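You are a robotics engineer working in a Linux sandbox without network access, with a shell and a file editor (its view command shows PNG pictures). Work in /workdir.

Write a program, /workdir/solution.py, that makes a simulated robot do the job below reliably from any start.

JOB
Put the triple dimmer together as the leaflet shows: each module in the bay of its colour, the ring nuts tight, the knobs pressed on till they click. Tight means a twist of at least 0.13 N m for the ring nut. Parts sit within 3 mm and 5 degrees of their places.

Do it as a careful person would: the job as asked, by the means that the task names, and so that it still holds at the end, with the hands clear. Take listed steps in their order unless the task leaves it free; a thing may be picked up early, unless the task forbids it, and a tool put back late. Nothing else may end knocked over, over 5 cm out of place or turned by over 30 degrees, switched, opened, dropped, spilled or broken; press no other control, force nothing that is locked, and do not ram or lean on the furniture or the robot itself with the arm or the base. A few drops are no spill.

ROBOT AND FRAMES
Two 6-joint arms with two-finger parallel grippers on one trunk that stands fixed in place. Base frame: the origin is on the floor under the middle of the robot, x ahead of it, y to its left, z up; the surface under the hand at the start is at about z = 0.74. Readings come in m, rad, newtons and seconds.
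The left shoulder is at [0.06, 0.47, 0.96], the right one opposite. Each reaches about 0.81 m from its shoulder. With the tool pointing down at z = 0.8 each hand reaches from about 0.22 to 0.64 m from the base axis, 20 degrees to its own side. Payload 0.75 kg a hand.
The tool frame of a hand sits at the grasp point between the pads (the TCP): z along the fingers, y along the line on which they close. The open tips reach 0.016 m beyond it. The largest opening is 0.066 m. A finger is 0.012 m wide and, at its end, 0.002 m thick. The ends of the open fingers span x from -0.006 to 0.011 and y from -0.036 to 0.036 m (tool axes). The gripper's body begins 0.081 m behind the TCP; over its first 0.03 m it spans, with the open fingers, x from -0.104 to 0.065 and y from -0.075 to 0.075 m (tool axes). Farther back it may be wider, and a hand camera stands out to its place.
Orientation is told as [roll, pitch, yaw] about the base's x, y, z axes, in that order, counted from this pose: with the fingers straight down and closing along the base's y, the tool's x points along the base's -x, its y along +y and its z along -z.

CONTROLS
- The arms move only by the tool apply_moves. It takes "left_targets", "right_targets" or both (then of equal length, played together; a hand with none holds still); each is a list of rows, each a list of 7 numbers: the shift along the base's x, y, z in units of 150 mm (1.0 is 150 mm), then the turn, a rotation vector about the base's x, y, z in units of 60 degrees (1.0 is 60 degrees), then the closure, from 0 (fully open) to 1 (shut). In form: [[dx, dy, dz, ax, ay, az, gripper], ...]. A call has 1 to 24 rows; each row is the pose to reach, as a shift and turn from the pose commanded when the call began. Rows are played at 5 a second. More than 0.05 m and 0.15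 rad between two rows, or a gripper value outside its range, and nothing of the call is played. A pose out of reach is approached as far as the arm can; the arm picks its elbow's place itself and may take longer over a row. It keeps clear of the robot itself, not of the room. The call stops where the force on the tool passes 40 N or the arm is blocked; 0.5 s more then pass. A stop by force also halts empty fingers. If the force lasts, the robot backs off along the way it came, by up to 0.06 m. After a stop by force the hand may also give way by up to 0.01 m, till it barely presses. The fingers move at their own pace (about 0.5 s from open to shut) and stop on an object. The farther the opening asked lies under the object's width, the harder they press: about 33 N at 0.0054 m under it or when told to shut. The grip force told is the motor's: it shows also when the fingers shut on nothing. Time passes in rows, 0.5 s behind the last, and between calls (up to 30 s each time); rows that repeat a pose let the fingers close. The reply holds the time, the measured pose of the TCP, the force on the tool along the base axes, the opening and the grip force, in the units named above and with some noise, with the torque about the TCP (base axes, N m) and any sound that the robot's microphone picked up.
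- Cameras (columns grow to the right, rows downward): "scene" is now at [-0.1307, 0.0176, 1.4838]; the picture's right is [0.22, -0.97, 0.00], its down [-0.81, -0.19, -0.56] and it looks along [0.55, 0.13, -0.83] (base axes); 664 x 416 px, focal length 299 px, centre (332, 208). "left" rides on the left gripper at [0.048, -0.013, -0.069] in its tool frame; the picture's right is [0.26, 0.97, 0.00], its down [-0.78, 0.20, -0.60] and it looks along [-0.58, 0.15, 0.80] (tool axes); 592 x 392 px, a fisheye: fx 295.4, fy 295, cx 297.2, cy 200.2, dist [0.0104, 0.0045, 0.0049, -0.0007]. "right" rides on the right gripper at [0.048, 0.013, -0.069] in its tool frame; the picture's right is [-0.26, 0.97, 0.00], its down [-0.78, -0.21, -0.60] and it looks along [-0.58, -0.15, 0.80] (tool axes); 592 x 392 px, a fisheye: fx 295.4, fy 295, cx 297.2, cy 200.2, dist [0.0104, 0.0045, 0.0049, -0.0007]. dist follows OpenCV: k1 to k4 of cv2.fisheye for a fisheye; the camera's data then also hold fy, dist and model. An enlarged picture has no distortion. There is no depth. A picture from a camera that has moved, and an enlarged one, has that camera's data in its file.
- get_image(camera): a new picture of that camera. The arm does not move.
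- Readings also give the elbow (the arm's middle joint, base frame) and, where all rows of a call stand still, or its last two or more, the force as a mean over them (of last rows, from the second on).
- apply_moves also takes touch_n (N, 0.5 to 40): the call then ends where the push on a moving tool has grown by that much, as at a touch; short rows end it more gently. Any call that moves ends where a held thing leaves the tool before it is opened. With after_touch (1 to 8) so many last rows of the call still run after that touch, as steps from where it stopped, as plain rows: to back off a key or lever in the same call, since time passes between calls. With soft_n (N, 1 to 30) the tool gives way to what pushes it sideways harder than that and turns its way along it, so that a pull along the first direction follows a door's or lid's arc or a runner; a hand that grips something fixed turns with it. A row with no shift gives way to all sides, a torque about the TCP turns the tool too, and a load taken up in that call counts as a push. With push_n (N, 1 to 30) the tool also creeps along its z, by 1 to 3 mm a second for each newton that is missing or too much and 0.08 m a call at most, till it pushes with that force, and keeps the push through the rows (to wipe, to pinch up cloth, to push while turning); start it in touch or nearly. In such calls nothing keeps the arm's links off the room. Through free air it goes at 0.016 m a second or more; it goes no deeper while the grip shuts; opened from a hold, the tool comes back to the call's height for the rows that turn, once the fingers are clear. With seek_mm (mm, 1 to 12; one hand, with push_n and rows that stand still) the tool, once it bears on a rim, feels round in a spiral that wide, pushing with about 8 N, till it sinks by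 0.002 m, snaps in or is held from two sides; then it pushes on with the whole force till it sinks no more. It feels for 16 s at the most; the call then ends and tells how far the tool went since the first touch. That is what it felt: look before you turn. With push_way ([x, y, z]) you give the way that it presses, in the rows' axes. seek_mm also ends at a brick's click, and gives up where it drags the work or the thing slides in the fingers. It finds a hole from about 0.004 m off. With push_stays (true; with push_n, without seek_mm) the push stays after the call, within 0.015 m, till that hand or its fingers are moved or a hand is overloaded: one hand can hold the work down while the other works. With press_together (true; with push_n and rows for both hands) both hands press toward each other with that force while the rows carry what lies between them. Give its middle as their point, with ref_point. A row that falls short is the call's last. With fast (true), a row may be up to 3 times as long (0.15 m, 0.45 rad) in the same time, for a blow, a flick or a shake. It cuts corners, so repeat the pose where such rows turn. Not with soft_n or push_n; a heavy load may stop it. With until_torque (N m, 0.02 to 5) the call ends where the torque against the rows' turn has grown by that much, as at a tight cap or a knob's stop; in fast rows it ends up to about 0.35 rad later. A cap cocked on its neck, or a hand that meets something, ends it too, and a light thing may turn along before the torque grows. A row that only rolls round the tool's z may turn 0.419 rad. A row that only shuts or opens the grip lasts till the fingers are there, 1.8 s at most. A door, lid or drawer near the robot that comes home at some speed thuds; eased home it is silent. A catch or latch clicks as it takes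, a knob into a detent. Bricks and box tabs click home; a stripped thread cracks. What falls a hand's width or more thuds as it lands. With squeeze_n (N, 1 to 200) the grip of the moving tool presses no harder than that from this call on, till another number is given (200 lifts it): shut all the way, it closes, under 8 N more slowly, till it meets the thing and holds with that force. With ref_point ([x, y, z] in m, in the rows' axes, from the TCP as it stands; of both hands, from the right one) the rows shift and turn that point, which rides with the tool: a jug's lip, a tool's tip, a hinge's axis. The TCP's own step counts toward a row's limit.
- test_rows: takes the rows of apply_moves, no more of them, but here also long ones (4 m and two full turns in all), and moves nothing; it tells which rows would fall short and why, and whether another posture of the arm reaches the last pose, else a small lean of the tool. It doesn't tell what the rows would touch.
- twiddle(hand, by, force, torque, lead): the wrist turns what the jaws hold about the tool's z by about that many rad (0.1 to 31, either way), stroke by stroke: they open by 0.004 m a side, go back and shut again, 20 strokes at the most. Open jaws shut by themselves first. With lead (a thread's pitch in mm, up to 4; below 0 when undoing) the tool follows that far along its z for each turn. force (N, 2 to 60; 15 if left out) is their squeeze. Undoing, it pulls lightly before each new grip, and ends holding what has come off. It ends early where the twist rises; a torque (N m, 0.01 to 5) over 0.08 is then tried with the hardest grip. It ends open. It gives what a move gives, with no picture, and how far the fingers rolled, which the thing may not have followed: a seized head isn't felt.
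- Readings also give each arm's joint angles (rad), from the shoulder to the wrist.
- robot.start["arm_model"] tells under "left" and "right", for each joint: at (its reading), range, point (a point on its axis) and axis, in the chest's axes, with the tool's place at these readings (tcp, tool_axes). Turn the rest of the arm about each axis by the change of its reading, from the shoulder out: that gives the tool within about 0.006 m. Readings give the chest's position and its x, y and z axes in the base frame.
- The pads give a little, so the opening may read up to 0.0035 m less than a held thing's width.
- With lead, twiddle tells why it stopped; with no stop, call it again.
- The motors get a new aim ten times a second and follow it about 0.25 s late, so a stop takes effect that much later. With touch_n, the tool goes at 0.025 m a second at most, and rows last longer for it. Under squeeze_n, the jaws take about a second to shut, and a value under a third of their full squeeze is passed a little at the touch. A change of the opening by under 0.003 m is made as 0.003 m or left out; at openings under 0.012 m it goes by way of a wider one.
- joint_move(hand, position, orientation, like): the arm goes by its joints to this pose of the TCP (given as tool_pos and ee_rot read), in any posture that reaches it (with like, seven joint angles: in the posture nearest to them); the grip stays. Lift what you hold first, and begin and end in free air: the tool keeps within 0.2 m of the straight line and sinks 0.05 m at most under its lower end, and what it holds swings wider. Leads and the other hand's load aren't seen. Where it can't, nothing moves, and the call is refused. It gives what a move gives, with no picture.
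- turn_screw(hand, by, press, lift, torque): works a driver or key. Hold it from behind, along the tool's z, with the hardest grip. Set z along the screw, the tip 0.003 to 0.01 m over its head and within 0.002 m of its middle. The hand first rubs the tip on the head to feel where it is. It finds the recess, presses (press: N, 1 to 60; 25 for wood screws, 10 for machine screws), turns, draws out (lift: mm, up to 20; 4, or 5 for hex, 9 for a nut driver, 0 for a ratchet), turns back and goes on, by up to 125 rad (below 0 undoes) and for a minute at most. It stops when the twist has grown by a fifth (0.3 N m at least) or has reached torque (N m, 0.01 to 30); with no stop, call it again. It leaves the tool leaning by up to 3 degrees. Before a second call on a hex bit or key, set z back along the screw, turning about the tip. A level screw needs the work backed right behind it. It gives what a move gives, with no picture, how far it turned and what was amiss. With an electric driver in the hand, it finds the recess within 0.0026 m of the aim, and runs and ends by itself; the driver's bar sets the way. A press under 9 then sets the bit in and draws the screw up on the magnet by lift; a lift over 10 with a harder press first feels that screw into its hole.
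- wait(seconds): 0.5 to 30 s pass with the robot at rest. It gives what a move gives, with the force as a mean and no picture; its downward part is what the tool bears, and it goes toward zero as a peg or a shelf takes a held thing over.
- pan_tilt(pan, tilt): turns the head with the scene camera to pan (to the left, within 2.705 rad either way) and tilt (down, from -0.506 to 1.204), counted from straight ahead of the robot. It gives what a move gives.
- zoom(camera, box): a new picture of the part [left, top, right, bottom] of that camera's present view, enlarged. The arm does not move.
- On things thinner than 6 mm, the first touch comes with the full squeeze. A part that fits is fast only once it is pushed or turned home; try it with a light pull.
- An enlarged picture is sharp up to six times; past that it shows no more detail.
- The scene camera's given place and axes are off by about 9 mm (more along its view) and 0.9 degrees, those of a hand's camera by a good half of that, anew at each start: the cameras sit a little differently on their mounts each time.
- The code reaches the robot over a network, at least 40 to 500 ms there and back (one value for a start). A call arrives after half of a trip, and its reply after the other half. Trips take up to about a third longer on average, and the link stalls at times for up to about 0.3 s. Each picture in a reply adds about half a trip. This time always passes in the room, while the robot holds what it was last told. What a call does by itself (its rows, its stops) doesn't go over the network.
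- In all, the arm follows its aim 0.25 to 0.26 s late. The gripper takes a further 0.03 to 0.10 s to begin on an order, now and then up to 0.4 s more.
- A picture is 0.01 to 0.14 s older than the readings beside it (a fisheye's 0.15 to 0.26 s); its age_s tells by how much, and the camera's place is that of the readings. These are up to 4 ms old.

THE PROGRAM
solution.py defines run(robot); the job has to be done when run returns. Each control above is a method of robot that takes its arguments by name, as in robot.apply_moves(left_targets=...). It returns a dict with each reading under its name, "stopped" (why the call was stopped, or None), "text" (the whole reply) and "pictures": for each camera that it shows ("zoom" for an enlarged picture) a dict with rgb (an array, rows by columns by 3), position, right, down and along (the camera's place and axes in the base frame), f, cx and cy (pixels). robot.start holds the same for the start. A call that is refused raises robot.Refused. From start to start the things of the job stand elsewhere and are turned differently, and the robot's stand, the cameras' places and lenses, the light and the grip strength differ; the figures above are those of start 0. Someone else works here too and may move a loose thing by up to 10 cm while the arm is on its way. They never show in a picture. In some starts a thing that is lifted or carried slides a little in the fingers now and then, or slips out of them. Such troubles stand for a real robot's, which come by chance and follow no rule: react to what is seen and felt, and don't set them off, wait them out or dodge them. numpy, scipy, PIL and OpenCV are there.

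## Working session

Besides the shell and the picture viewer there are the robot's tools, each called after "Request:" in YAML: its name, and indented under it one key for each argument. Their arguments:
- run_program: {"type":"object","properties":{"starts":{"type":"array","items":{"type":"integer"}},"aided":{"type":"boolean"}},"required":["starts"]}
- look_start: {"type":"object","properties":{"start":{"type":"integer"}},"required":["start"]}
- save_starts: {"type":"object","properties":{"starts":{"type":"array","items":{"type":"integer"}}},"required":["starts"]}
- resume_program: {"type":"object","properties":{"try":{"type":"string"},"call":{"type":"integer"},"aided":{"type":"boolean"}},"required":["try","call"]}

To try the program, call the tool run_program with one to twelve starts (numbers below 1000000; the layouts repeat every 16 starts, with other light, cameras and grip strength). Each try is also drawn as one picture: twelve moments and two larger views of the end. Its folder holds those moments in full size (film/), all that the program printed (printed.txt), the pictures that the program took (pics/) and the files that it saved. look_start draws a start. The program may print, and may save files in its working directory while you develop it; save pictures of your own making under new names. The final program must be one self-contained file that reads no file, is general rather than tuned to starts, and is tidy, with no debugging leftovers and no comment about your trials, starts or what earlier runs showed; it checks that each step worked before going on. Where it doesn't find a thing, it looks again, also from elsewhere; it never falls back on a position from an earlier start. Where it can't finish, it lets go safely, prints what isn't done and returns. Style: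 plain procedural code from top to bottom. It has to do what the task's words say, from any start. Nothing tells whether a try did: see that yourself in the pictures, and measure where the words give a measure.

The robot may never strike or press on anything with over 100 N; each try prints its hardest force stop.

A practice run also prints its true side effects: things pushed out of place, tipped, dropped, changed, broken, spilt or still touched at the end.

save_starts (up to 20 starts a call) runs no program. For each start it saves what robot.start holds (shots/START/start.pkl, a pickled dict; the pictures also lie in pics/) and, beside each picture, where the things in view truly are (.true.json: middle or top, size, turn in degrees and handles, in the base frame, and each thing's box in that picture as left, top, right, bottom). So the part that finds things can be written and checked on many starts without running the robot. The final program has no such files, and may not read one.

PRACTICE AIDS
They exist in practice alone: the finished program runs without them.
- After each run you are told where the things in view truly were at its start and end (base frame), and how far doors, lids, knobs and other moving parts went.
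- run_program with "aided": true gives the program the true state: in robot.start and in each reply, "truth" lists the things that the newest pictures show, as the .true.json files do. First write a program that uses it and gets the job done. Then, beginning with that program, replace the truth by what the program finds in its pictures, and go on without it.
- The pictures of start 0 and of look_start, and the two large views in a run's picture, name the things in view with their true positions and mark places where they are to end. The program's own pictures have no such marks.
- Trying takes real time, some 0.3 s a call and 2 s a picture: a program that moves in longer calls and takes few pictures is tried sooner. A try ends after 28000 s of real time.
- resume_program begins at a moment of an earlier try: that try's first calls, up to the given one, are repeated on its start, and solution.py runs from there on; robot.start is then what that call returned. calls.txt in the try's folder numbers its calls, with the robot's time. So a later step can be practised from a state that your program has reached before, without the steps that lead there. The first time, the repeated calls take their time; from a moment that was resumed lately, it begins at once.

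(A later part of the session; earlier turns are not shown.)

View /workdir/tmp/m.png

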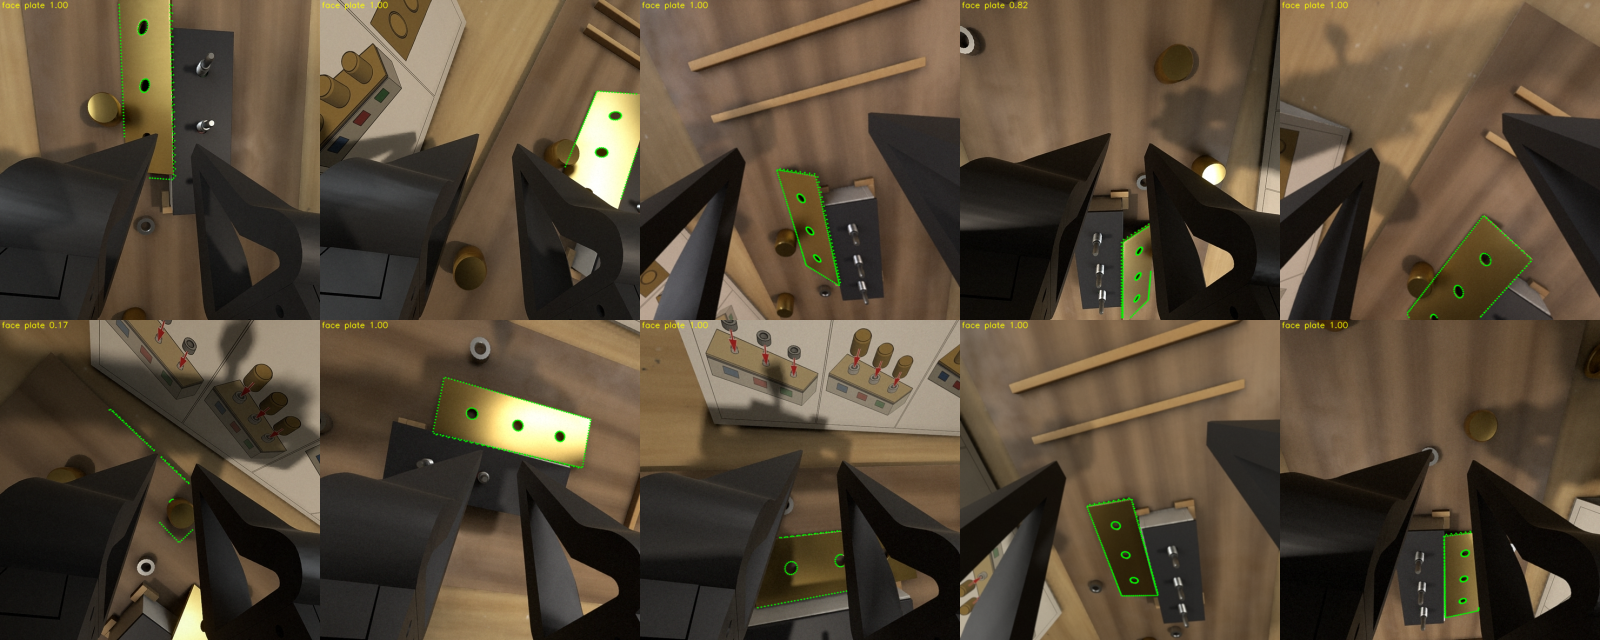

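```bash
cd /workdir && ls dev && wc -l dev/p*.py dev/dbg.py dev/e_fault.py && cat dev/build.sh && cat dev/p0*.py dev/p1*.py
```

```text
__pycache__
build.sh
dbg.py
e1.py
e10.py
e2.py
e3.py
e4.py
e5.py
e6.py
e7.py
e8.py
e9.py
e_fault.py
kin.py
lib.py
lib.sh
p0_head.py
p1_arm.py
p2_shapes.py
p3_see.py
p4_room.py
p5_setup.py
p6_find.py
p7_plan.py
p8_work.py
rb.py
vis0.py
x_common.py
   80 dev/p0_head.py
  243 dev/p1_arm.py
  105 dev/p2_shapes.py
  249 dev/p3_see.py
  134 dev/p4_room.py
   99 dev/p5_setup.py
  286 dev/p6_find.py
  157 dev/p7_plan.py
  386 dev/p8_work.py
   96 dev/dbg.py
   48 dev/e_fault.py
 1883 total
#!/bin/bash
# build.sh            debug build; build.sh final -> final build; build.sh dev/eN.py -> debug build + experiment
cd /workdir
if [ "$1" = final ]; then cat dev/p[0-9]_*.py | grep -v '#DBG$' | sed 's/ #FIN$//' > solution.py
else cat dev/p[0-9]_*.py dev/dbg.py $1 | grep -v '#FIN$' > solution.py; fi
python3 -m py_compile solution.py && wc -l solution.py; python3 -m pyflakes solution.py 2>/dev/null | head
"""Assembles the triple dimmer: modules, shield, face plate, ring nuts, knobs."""
import itertools

import cv2
import numpy as np
from numpy.linalg import inv, norm
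from scipy.optimize import least_squares
from scipy.spatial import ConvexHull
from scipy.spatial.transform import Rotation

MM = 0.001
DEG = np.pi / 180
X, Y, Z = np.eye(3)
HANDS = ("left", "right")

state = {}
arms = {}


# ---------------------------------------------------------------- geometry

def turn(vector):
    return Rotation.from_rotvec(np.reshape(vector, (-1, 3))).as_matrix().reshape(*np.shape(vector), 3)


def turn_vector(matrix):
    return Rotation.from_matrix(matrix).as_rotvec()


def frame(rotation=np.eye(3), origin=(0, 0, 0)):
    rotation, origin = np.asarray(rotation), np.asarray(origin)
    pose = np.zeros(np.broadcast_shapes(rotation.shape[:-2], origin.shape[:-1]) + (4, 4))
    pose[..., :3, :3], pose[..., :3, 3], pose[..., 3, 3] = rotation, origin, 1
    return pose


def shift(x=0.0, y=0.0, z=0.0):
    return frame(origin=(x, y, z))


def spin(axis, angle):
    return frame(turn(np.multiply.outer(angle, axis)))


def twist(six):
    return frame(turn(six[3:]), six[:3])


def untwist(pose):
    return np.r_[pose[:3, 3], turn_vector(pose[:3, :3])]


def carry(pose, points):
    """Points given in a frame (or in each of many frames), in the frame's parent."""
    points = np.asarray(points, float)
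    if points.ndim == 1:
        return pose[..., :3, :3] @ points + pose[..., :3, 3]
    return points @ np.swapaxes(pose[..., :3, :3], -1, -2) + pose[..., None, :3, 3]


def unit(vector):
    return vector / (norm(vector, axis=-1, keepdims=True) + 1e-12)


def angle_between(a, b):
    return np.arccos(np.clip(np.sum(unit(a) * unit(b), -1), -1, 1))


def heading(vector):
    return np.arctan2(vector[..., 1], vector[..., 0])


def grid(*axes):
    return np.stack(np.meshgrid(*axes, indexing="ij"), -1).reshape(-1, len(axes))


def span(half, step):
    return np.arange(-round(half / step), round(half / step) + 1) * step


# ---------------------------------------------------------------- arms

TOOL_DOWN = np.diag([-1.0, 1.0, -1.0])
FLANGE = turn(-90 * DEG * Y) @ TOOL_DOWN
JOINT_LOW = np.array([-1.6, -1.0, 0.56, -1.9, 0.15, -2.99])
JOINT_HIGH = np.array([2.0, 1.22, 2.75, 1.9, 2.19, 2.99])
JOINT_FRICTION = np.array([2.2, 2.1, 7.1, 3.0, 3.2, 2.6]) * 1e-3
JOINT_FRICTION_PER_SAG = np.array([0, 0.59, 0, 0, 0, 0])
JOINT_SOFTNESS = np.array([3.0, 1.0, 1.0, 5.3, 2.5, 5.0])
JOINT_STIFFNESS = 240.0
FULL_OPENING = 66 * MM


def command(name, **arguments):
    reply = getattr(state["robot"], name)(**arguments)
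    if "left_tool_pos" in reply:
        state["reading"] = reply
        state["sounds"] += [text for text in reply["text"].splitlines() if text.startswith("heard")]
    return reply


def read_pose(hand):
    reading = state["reading"]
    rotation = Rotation.from_euler("xyz", reading[hand + "_ee_rot"]).as_matrix() @ TOOL_DOWN
    return frame(rotation, reading[hand + "_tool_pos"])


def camera_pose(picture):
    axes = np.array([picture["right"], picture["down"], picture["along"]]).T
    return frame(Rotation.from_matrix(axes).as_matrix(), picture["position"])


def set_up_arm(hand, start):
    model = start["arm_model"][hand]
    points = np.array(model["point"]) + start["chest position"]
    upper = points[3] - points[1]
    arms[hand] = {
        "side": 1 if hand == "left" else -1,
        "signs": np.array([1, 0, 0, 1, 0, 1]) * (np.sign(model["axis"][0][2]) - 1) + 1,
        "shoulder": points[1],
        "lengths": (norm(upper), norm(points[5] - points[3]),
                    norm(np.subtract(model["tcp"], model["point"][5]))),
        "crank": angle_between(upper, Z) - model["at"][1],
        "mount": inv(read_pose(hand)) @ camera_pose(start["pictures"][hand]),
        "errors": np.zeros(18),
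        "closure": 0.0,
        "held": None,
        "unsure": True,
    }
    arms[hand]["aim"] = joints_now(hand) + lead(hand, joints_now(hand), 0)


def forward(hand, joints):
    """Tool pose for joint angles, as the robot reckons it."""
    arm = arms[hand]
    upper, fore, tool_length = arm["lengths"]
    q = np.moveaxis(joints * arm["signs"], -1, 0)
    elbow = spin(Z, q[0]) @ spin(Y, q[1] + arm["crank"]) @ shift(z=upper)
    wrist = elbow @ spin(Y, q[2] - 90 * DEG - arm["crank"]) @ shift(x=fore)
    tip = wrist @ spin(X, q[3]) @ spin(Y, q[4]) @ spin(X, q[5]) @ frame(FLANGE, tool_length * X)
    return frame(origin=arm["shoulder"]) @ tip


def backward(hand, pose):
    """Joint angles (elbow up) for a tool pose, as the robot reckons it."""
    arm = arms[hand]
    upper, fore, tool_length = arm["lengths"]
    wrist = pose[..., :3, 3] - tool_length * pose[..., :3, 2] - arm["shoulder"]
    reach = norm(wrist, axis=-1)
    lift = np.arccos(np.clip((upper**2 + reach**2 - fore**2) / (2 * upper * reach), -1, 1))
    bend = np.arccos(np.clip((reach**2 - upper**2 - fore**2) / (2 * upper * fore), -1, 1))
    q0, q1 = heading(wrist), angle_between(wrist, Z) - lift - arm["crank"]
    q2 = bend + arm["crank"]
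    forearm = (spin(Z, q0) @ spin(Y, q1 + q2 - 90 * DEG))[..., :3, :3]
    rest = np.swapaxes(forearm, -1, -2) @ pose[..., :3, :3] @ FLANGE.T
    q3 = np.arctan2(rest[..., 1, 0], -rest[..., 2, 0])
    q4 = np.arccos(np.clip(rest[..., 0, 0], -1, 1))
    q5 = np.arctan2(rest[..., 0, 1], rest[..., 0, 2])
    return np.stack([q0, q1, q2, q3, q4, q5], -1) * arm["signs"]


def true_pose(hand, joints, errors=None):
    """Tool pose corrected for the joints' offsets and for the place of the arm's foot."""
    errors = arms[hand]["errors"] if errors is None else errors
    return twist(errors[6:12]) @ forward(hand, joints + errors[:6])


def eye_mount(hand, errors=None):
    errors = arms[hand]["errors"] if errors is None else errors
    return arms[hand]["mount"] @ twist(errors[12:])


def joints_for(hand, pose):
    errors = arms[hand]["errors"]
    return backward(hand, inv(twist(errors[6:12])) @ pose) - errors[:6]


def joint_margin(joints):
    return np.minimum(joints - JOINT_LOW, JOINT_HIGH - joints).min(-1)


def joints_now(hand):
    return backward(hand, read_pose(hand))


def tool_now(hand):
    return true_pose(hand, joints_now(hand))


def opening(hand):
    return state["reading"][hand + "_grip_width"]


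def slopes(function, joints):
    """Change of a function of the joint angles with each joint."""
    joints = joints[..., None, :]
    return (function(joints + 1e-6 * np.eye(6)) - function(joints)) / 1e-6


def lead(hand, joints, ways):
    """How far the aim must lie beyond the joints to carry the arm's weight and move them these ways."""
    upper, _, tool_length = arms[hand]["lengths"]

    def energy(q):
        tool = forward(hand, q)
        elbow = upper * np.cos(q[..., 1] + arms[hand]["crank"])
        wrist = tool[..., 2, 3] - tool_length * tool[..., 2, 2]
        return 0.0193 * elbow + 0.0296 * wrist + 0.00165 * tool[..., 2, 2]

    sag = JOINT_SOFTNESS * slopes(energy, joints)
    return sag + ways * (JOINT_FRICTION + JOINT_FRICTION_PER_SAG * np.abs(sag))


def pushing(hand, joints, force):
    """The aim with which the arm, standing at these joint angles, pushes with a force."""
    pose = true_pose(hand, joints)
    ahead = joints_for(hand, shift(*unit(force) * MM) @ pose) - joints_for(hand, pose)
    torques = slopes(lambda q: true_pose(hand, q)[..., :3, 3] @ force, joints)
    return joints + lead(hand, joints, np.clip(ahead / 3e-4, -1, 1)) + JOINT_SOFTNESS * torques / JOINT_STIFFNESS


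def subdivide(hand, path, stride, swing):
    """Joint waypoints after the first, so close that the tool shifts and turns no more than given."""
    poses = forward(hand, path)
    turns = turn_vector(poses[1:, :3, :3] @ np.swapaxes(poses[:-1, :3, :3], 1, 2))
    sizes = np.maximum(norm(np.diff(poses[:, :3, 3], axis=0), axis=1) / stride, norm(turns, axis=1) / swing)
    steps = np.abs(np.diff(path, axis=0))
    sizes = np.where(steps[:, :5].max(1) < 1e-9, steps[:, 5] / 0.41, sizes)
    return np.vstack([np.linspace(a, b, int(size) + 2)[1:] for a, b, size in zip(path, path[1:], sizes)])


def send(hand, aims, **options):
    """Plays joint aims as rows, and keeps track of the aim that the robot is left with."""
    arm = arms[hand]
    aims = subdivide(hand, np.vstack([arm["aim"], aims]), 0.047, 0.143)
    for batch in np.array_split(aims, (len(aims) + 23) // 24):
        origin, poses = forward(hand, arm["aim"]), forward(hand, batch)
        rows = np.c_[(poses[:, :3, 3] - origin[:3, 3]) / 0.15,
                     turn_vector(poses[:, :3, :3] @ origin[:3, :3].T) / (60 * DEG),
                     np.full(len(batch), arm["closure"])]
        reply = command("apply_moves", **{hand + "_targets": rows.tolist()}, **options)
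        if reply["stopped"]:
            arm.update(aim=joints_now(hand) + lead(hand, joints_now(hand), 0), unsure=True)
            break
        arm["aim"] = batch[-1]
    return reply


def follow(hand, path, stride=0.035, swing=0.11, **options):
    """Runs along joint waypoints, with the aim leading so that the joints truly get there."""
    start = joints_now(hand)
    path = np.vstack([start, path])
    distinct = np.abs(np.diff(path, axis=0)).max(1) > 1e-5
    path = subdivide(hand, path[np.r_[True, distinct[:-1], distinct[-1] or not distinct.any()]], stride, swing)
    ways = np.clip(np.diff(np.vstack([start, path]), axis=0) / 3e-4, -1, 1)
    aims = path + lead(hand, path, ways)
    settling = 3 if np.abs(path[-1] - np.vstack([start, path])[-2]).max() > 0.025 else 1
    return send(hand, [*aims, *[aims[-1]] * settling], **options)


def anchor(hand):
    """Sets the aim anew by the joints, where it is no longer known. The hand must be in free air."""
    joints = joints_now(hand)
    aim = joints + lead(hand, joints, 0)
    pose = forward(hand, aim)
    like = np.array(state["reading"][hand + "_joint angles"])
    try:
        command("joint_move", hand=hand, position=pose[:3, 3].tolist(), like=like.tolist(),
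                orientation=Rotation.from_matrix(pose[:3, :3] @ TOOL_DOWN).as_euler("xyz").tolist())
        arms[hand].update(aim=aim, unsure=False)
    except state["robot"].Refused as refusal:
        print("The aim could not be set anew:", refusal)


def between(start, goal, count):
    """Poses along the straight way from start to goal, both included."""
    share = np.linspace(0, 1, count)[:, None]
    rotation = turn(share * turn_vector(goal[:3, :3] @ start[:3, :3].T)) @ start[:3, :3]
    return frame(rotation, start[:3, 3] + share * (goal[:3, 3] - start[:3, 3]))


def glide(hand, goal, stride=0.012):
    """Moves the tool straight to a pose."""
    start = tool_now(hand)
    count = 2 + int(norm(goal[:3, 3] - start[:3, 3]) / stride)
    return follow(hand, joints_for(hand, between(start, goal, count)[1:]), stride * 1.2)


def set_jaws(hand, width, **options):
    """Opens or shuts the jaws while the arm pushes no way."""
    arms[hand]["closure"] = float(np.clip(1 - width / FULL_OPENING, 0, 1))
    return send(hand, [pushing(hand, joints_now(hand), 0 * Z)] * 3, **options)


def rise(hand, height):
    """Lifts the tool straight up out of a touch."""
    glide(hand, shift(z=height) @ tool_now(hand))
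    if arms[hand]["unsure"]:
        anchor(hand)


def come_down(hand, goal, heights):
    """Lowers the tool onto a pose by way of some heights (mm), till it is held up; gives its miss."""
    for height in heights:
        target = shift(z=height * MM) @ goal
        reply = glide(hand, target, stride=0.006)
        log("    down", height, mm(tool_now(hand)[:3, 3] - target[:3, 3]), reply["stopped"] or "") #DBG
        if reply["stopped"] or tool_now(hand)[2, 3] - target[2, 3] > 4.5 * MM:
            break
    return tool_now(hand)[:3, 3] - goal[:3, 3] - heights[-1] * MM * Z


def settle_on(hand, goal, heights):
    """Lowers the tool onto a pose, and again where it comes to rest well off it; gives its miss."""
    for _ in range(3):
        miss = come_down(hand, goal, heights)
        if norm(miss) < 2 * MM or arms[hand]["unsure"]:
            break
        heights = heights[-1] + 16, heights[-1]
    return miss
```

```bash
cd /workdir && cat dev/p2*.py dev/p4*.py
```

```text
# ---------------------------------------------------------------- shapes (sizes in mm)

BOARD_TOP, BOARD_THICKNESS = 0.752, 12 * MM
TABLE_TOP = BOARD_TOP - BOARD_THICKNESS
BAY_PITCH = 50


def line(a, b, step=3, weight=1.0):
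    """Samples of an edge: place, direction and how surely the edge shows."""
    a, b = np.array(a, float), np.array(b, float)
    count = max(2, int(norm(b - a) / step))
    places = a + np.outer((np.arange(count) + 0.5) / count, b - a)
    return np.c_[places * MM, np.tile([*unit(b - a), weight], (count, 1))]


def outline(corners, step=3, weight=1.0):
    return np.vstack([line(a, b, step, weight) for a, b in zip(corners, np.roll(corners, -1, 0))])


def rectangle(x, y, z, middle=(0, 0)):
    return np.array([(-x, -y, z), (-x, y, z), (x, y, z), (x, -y, z)]) + (*middle, 0)


def ring(radius, z, count=32, middle=(0, 0)):
    angles = np.arange(count) * 2 * np.pi / count
    return np.c_[radius * np.cos(angles), radius * np.sin(angles), np.full(count, z)] + (*middle, 0)


def circle(radius, z, count=32, middle=(0, 0), weight=1.0):
    return np.c_[ring(radius, z, count, middle) * MM, np.cross(Z, ring(1, 0, count)), np.full(count, weight)]


def solid(*corners):
    """The planes that bound a convex body."""
    return np.unique(np.round(ConvexHull(np.vstack(corners) * MM).equations, 7), axis=0)


def block(x, y, low, high, middle=(0, 0)):
    return solid(rectangle(x, y, low, middle), rectangle(x, y, high, middle))


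def shape(edges, solids=(), cones=()):
    """Sharp edges, convex bodies that hide edges, and cones (radius, z, radius, z, weight) about z."""
    solids = [*solids, *(solid(ring(r0, z0, 24), ring(r1, z1, 24)) for r0, z0, r1, z1, _ in cones)]
    return {"edges": np.vstack(edges), "solids": solids, "cones": cones}


BAYS = np.array([-1, 0, 1]) * BAY_PITCH
HOUSING = shape(
    [outline(rectangle(29, 84, 29)), outline(rectangle(22.8, 81.3, 29)),
     *(outline(rectangle(16, 10, 3, (0, y)), 2) for y in BAYS),
     *(line((x, -60, 0), (x, 60, 0), 4, 0.5) for x in (-29, 29)),
     *(line((x, y, 10), (x, y, 29), 3, 0.5) for x, y, _ in rectangle(29, 84, 0))],
    [block(29, 84, 0, 3), *(block(3.1, 84, 0, 29, (x, 0)) for x in (-25.9, 25.9)),
     *(block(29, 1.35, 0, 29, (0, y)) for y in (-82.65, 82.65)),
     *(block(23, 2, 0, 12.5, (0, y + side)) for y in BAYS for side in (-15.7, 15.7))])

MODULE = shape(
    [outline(rectangle(21.9, 12.9, 25.7), 2), outline(rectangle(21.8, 12.8, 0.3), 2, 0.7),
     *(line((x, y, 1), (x, y, 25), 2, 0.7) for x, y, _ in rectangle(21.8, 12.8, 0)),
     *(circle(2.6, 26, 12, (x, y)) for x, y, _ in rectangle(16.15, 6.55, 0)),
     circle(5, 26, 16, weight=0.7), circle(2.1, 53.2, 12, weight=0.7)],
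    [block(21.8, 12.8, 0.3, 25.7)], [(5, 26, 5, 36.8, 1), (3, 38, 3, 51, 1)])
KNOB = shape([circle(14.9, 0, 40), circle(11.3, 0, 32), circle(13.05, 24, 40)],
             cones=[(14.9, 0, 14.65, 21.3, 1), (14.65, 21.3, 13.05, 24, 0.3)])
NUT = shape([circle(radius, z, count) for radius, count in ((9.85, 32), (5.9, 20)) for z in (0, 8)],
            cones=[(9.85, 0, 9.85, 8, 0.5)])
PLATE = shape([outline(rectangle(29, 84, 3)), outline(rectangle(29, 84, 0), 6, 0.3),
               *(circle(5.8, 3, 20, (0, y)) for y in BAYS)], [block(29, 84, 0, 3)])


def axis_turns(tilts, step):
    """Turns that point the z axis all round at these tilts (degrees)."""
    return [spin(Z, towards) @ spin(Y, tilt * DEG) for tilt in tilts
            for towards in np.linspace(0, 2 * np.pi, max(1, round(360 * np.sin(tilt * DEG) / step)), endpoint=False)]


# For each kind of part: the height of its middle, the radius of a close look, the area it covers in a picture,
# the ways it may lie, boxes or cylinders (half sizes, middle) that fill it and balls (x, y, z, radius) that cover it.
MODULE.update(
    round=False, cell=1.2, middle=13, radius=48, area=(500, 4000), bodies=[((22, 13, 13), (0, 0, 13)), ((5, 13.6), (0, 0, 39.6))],
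    balls=[(-11, 0, 13, 19), (11, 0, 13, 19), (0, 0, 43, 11)],
    turns=[*(tip @ spin(Z, yaw * DEG) for tip in axis_turns((0, 20), 30) for yaw in range(0, 180, 10)),
           *(tip @ spin(Z, yaw * DEG) for tip in axis_turns([90], 10) for yaw in (0, 90))])
KNOB.update(round=True, cell=1.2, middle=12, radius=36, area=(150, 1600), bodies=[((15, 12), (0, 0, 12))], balls=[(0, 0, 12, 19)],
            turns=axis_turns((0, 25, 65, 90, 115, 155, 180), 12))
NUT.update(round=True, cell=0.8, middle=4, radius=32, area=(50, 600), bodies=[((10, 4), (0, 0, 4))], balls=[(0, 0, 4, 11)],
           turns=axis_turns((0, 20, 35, 50, 70), 15) + axis_turns([90], 12)[:15])
PLATE.update(round=False, cell=1.6, middle=1.5, radius=95, bodies=[((29, 84, 1.5), (0, 0, 1.5))],
             balls=[(x, y, 1.5, 12) for x in (-19, 19) for y in span(75, 25)],
             turns=np.array([spin(Z, yaw) @ spin(X, pitch) @ spin(Y, roll)
                             for yaw, pitch, roll in grid(span(12, 4), span(24, 8), span(45, 15)) * DEG]))
COLOURS = ("red", "green", "blue")
KINDS = {"red": MODULE, "green": MODULE, "blue": MODULE, "knob": KNOB, "nut": NUT, "shield": PLATE, "face plate": PLATE}

LEAFLET_LEAN = spin(Y, -63 * DEG)
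LEAFLET_CORNERS = carry(LEAFLET_LEAN, rectangle(148.5, 210, 0, (148.5, 0)))
LEAFLET = shape([outline(LEAFLET_CORNERS, 10)])

FINGER = np.array([(-1.6, 0, 16), (8.3, 0, 16), (-1.6, 2, 16), (8.3, 2, 16),
                   (-14.4, 3.6, -20), (15.6, 3.6, -20), (-14.4, 17.8, -20), (15.6, 17.8, -20),
                   (-25, 7, -55), (25, 7, -55), (-25, 33, -55), (25, 33, -55)])
FINGER_SOLIDS = {side: solid(FINGER * (1, side, 1)) for side in (-1, 1)}


# ---------------------------------------------------------------- keeping clear

TRAVEL_FLOOR = BOARD_TOP + 72 * MM
BOARD_HALF, BOARD_MIDDLE = (150, 320), (10, 0)

# Balls (x, y, z, radius) that cover a finger, from its inner face outward, and the rest of the hand.
FINGER_BALLS = np.array([(-0.6, 1, 15, 1), (7.3, 1, 15, 1), (-1.5, 3, 8, 3), (7, 3, 8, 3),
                         (-3, 5, 0, 4.5), (7, 5, 0, 4.5), (-4.5, 7.5, -10, 6.5), (7.5, 7.5, -10, 6.5),
                         (-7, 10.5, -20, 9), (8, 10.5, -20, 9), (-9, 15, -37, 13), (9, 15, -37, 13),
                         (-12, 20, -55, 17), (12, 20, -55, 17), (0, 22, -75, 24)]) * MM
HAND_BALLS = np.array([*((x, y, -95, 19) for x in (-10, 10) for y in span(66, 22)),
                       *((x, y, -128, 26) for x in (-45, -72, -100) for y in (-14, 14)),
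                       (50, -10, -80, 23), (50, 10, -80, 23), (45, 0, -102, 25),
                       (0, 0, -135, 45), (0, 0, -175, 45), (0, 0, -215, 50)]) * MM


def body(pose, half, middle=(0, 0, 0)):
    """A box (three half sizes, mm) or a cylinder (radius and half height) to keep clear of."""
    return inv(pose @ shift(*np.multiply(middle, MM))), np.multiply(half, MM)


def hand_balls(width):
    """Balls that cover the hand, with the more to spare the farther they are from the fingertips."""
    fingers = FINGER_BALLS + (0, width / 2, 0, 0)
    balls = np.vstack([fingers, fingers * (1, -1, 1, 1), HAND_BALLS])
    balls[:, 3] += 0.03 * (15 * MM - balls[:, 2])
    return balls


def clearance(poses, balls, bodies, floor=TABLE_TOP):
    """For each pose, the least gap between balls that ride on it and a floor or any of the bodies."""
    middles = carry(poses, balls[:, :3]).astype(np.float32)
    gaps = middles[..., 2] - floor
    for into, half in bodies:
        local = np.abs(carry(into.astype(np.float32), middles))
        if len(half) == 2:
            local = np.stack([norm(local[..., :2], axis=-1), local[..., 2]], -1)
        over = local - half
        gaps = np.minimum(gaps, norm(over.clip(0), axis=-1) + over.max(-1).clip(None, 0))
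    return (gaps - balls[:, 3]).min(-1)


def bodies_of(part):
    slack = 0 if "seat" in part else 2
    return [body(part["pose"], np.add(half, slack), middle) for half, middle in part["kind"]["bodies"]]


def obstacles(but=None):
    """All that the hands have to keep clear of: the board first, then the housing, then the rest."""
    if "housing" not in state:
        return []
    housing, foot = state["housing"], twist(sum(arms[hand]["errors"][6:12] for hand in HANDS) / 2)
    return [body(housing, (*BOARD_HALF, 6), (*BOARD_MIDDLE, -6)), body(housing, (29, 84, 14.5), (0, 0, 14.5)),
            *(body(housing, (38, 10, 4.5), (0, y, 4.5)) for y in (-88, 88)),
            body(foot, (245, 700, 50), (-60, 0, 786)),
            *(body(foot @ shift(*arms[hand]["shoulder"]), (95, 90), (0, 0, -40)) for hand in HANDS),
            *state["clutter"], *(it for part in state["parts"] if part is not but for it in bodies_of(part))]


def screens(bodies, skin):
    """Bodies as things that hide others from a camera."""
    return [(inv(into), [block(*half[[0, -2]] / MM, -half[-1] / MM, half[-1] / MM)], skin) for into, half in bodies]


def travel(hand, goal):
    """Goes up, across and down to a pose, by the lowest way that is clear."""
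    held = arms[hand]["held"]
    balls, bodies = hand_balls(opening(hand)), obstacles(held)
    if held:
        load = np.multiply(held["kind"]["balls"], MM)
        balls = np.vstack([balls, np.c_[carry(held["in_hand"], load[:, :3]), load[:, 3]]])
    direct = true_pose(hand, np.linspace(joints_now(hand), joints_for(hand, goal), 17))
    lowest = (carry(direct, balls[:, :3])[..., 2] - balls[:, 3]).min(1)
    bow = np.sqrt(np.sin(np.linspace(0, np.pi, 17)).clip(0))
    ways = []
    for back, up in itertools.product((0, 0.04, 0.09, 0.15), (0, 0.04)):
        poses = direct.copy()
        poses[:, 2, 3] += np.maximum(TRAVEL_FLOOR - lowest, 0) + up * bow
        poses[:, 0, 3] -= back * bow
        path = np.clip(joints_for(hand, poses), JOINT_LOW, JOINT_HIGH)
        ways.append((min(clearance(true_pose(hand, path[1:-1]), balls, bodies).min(), 0.008), path))
        if ways[-1][0] == 0.008:
            break
    return follow(hand, [*max(ways, key=lambda way: way[0])[1], joints_for(hand, goal)])


def park(hand):
    spot = arms[hand]["shoulder"] + (0.28, 0.02 * arms[hand]["side"], 0.02)
    if norm(tool_now(hand)[:3, 3] - spot) > 0.05:
        travel(hand, frame(TOOL_DOWN, spot))


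def go_to(hand, goal):
    """Travels to a pose with the other arm out of the way; tells whether the tool got there."""
    other = HANDS[hand == "left"]
    park(other)
    arms[other]["unsure"] = True
    if arms[hand]["unsure"]:
        anchor(hand)
    for _ in range(2):
        reply = travel(hand, goal)
        miss = untwist(inv(goal) @ tool_now(hand))
        if reply["stopped"] or norm(miss[:3]) > 0.012 or norm(miss[3:]) > 0.08:
            log("  go_to missed", hand, mm(miss[:3]), dg(miss[3:]), said(reply)) #DBG
            rise(hand, 0.02)
            if "left the tool" in (reply["stopped"] or ""):
                break
        else:
            return True
    return False


def viewpoints(hand, point, distances, but=None):
    """Tool poses from which the hand's camera sees a point, their lines of sight and what each costs."""
    options = grid(span(np.pi, 15 * DEG)[1:], span(45 * DEG, 15 * DEG), distances)
    tools = attitude(options[:, 0], options[:, 1])
    eyes = tools @ eye_mount(hand)
    sight = eyes[:, :3, :3] @ unit(np.array([0, -0.25, 1]))
    places = point - options[:, 2:] * sight
    tools[:, :3, 3] = places - eyes[:, :3, 3]
    joints = joints_for(hand, tools)
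    good = (joint_margin(joints) > 0.03) & (sight[:, 2] < -0.55) & (tools[:, 2, 3] > point[2] + 0.045)
    good[good] = clearance(tools[good], hand_balls(FULL_OPENING), obstacles()) > 0.02
    cost = 2 * sight[:, 2] + 10 * options[:, 2] + 0.25 * np.abs(joints - joints_now(hand)).max(1)
    for screen in screens(obstacles(but), -4 * MM):
        cost += 2 * hidden(places, point, *screen)
    return tools[good], sight[good], cost[good]


def attitude(headings, leans, tilts=0.0):
    """Tool turns: the closing line's heading, a lean about that line, and a tilt of the line itself."""
    return spin(Z, headings) @ spin(X, tilts) @ spin(Y, leans) @ frame(TOOL_DOWN)
```

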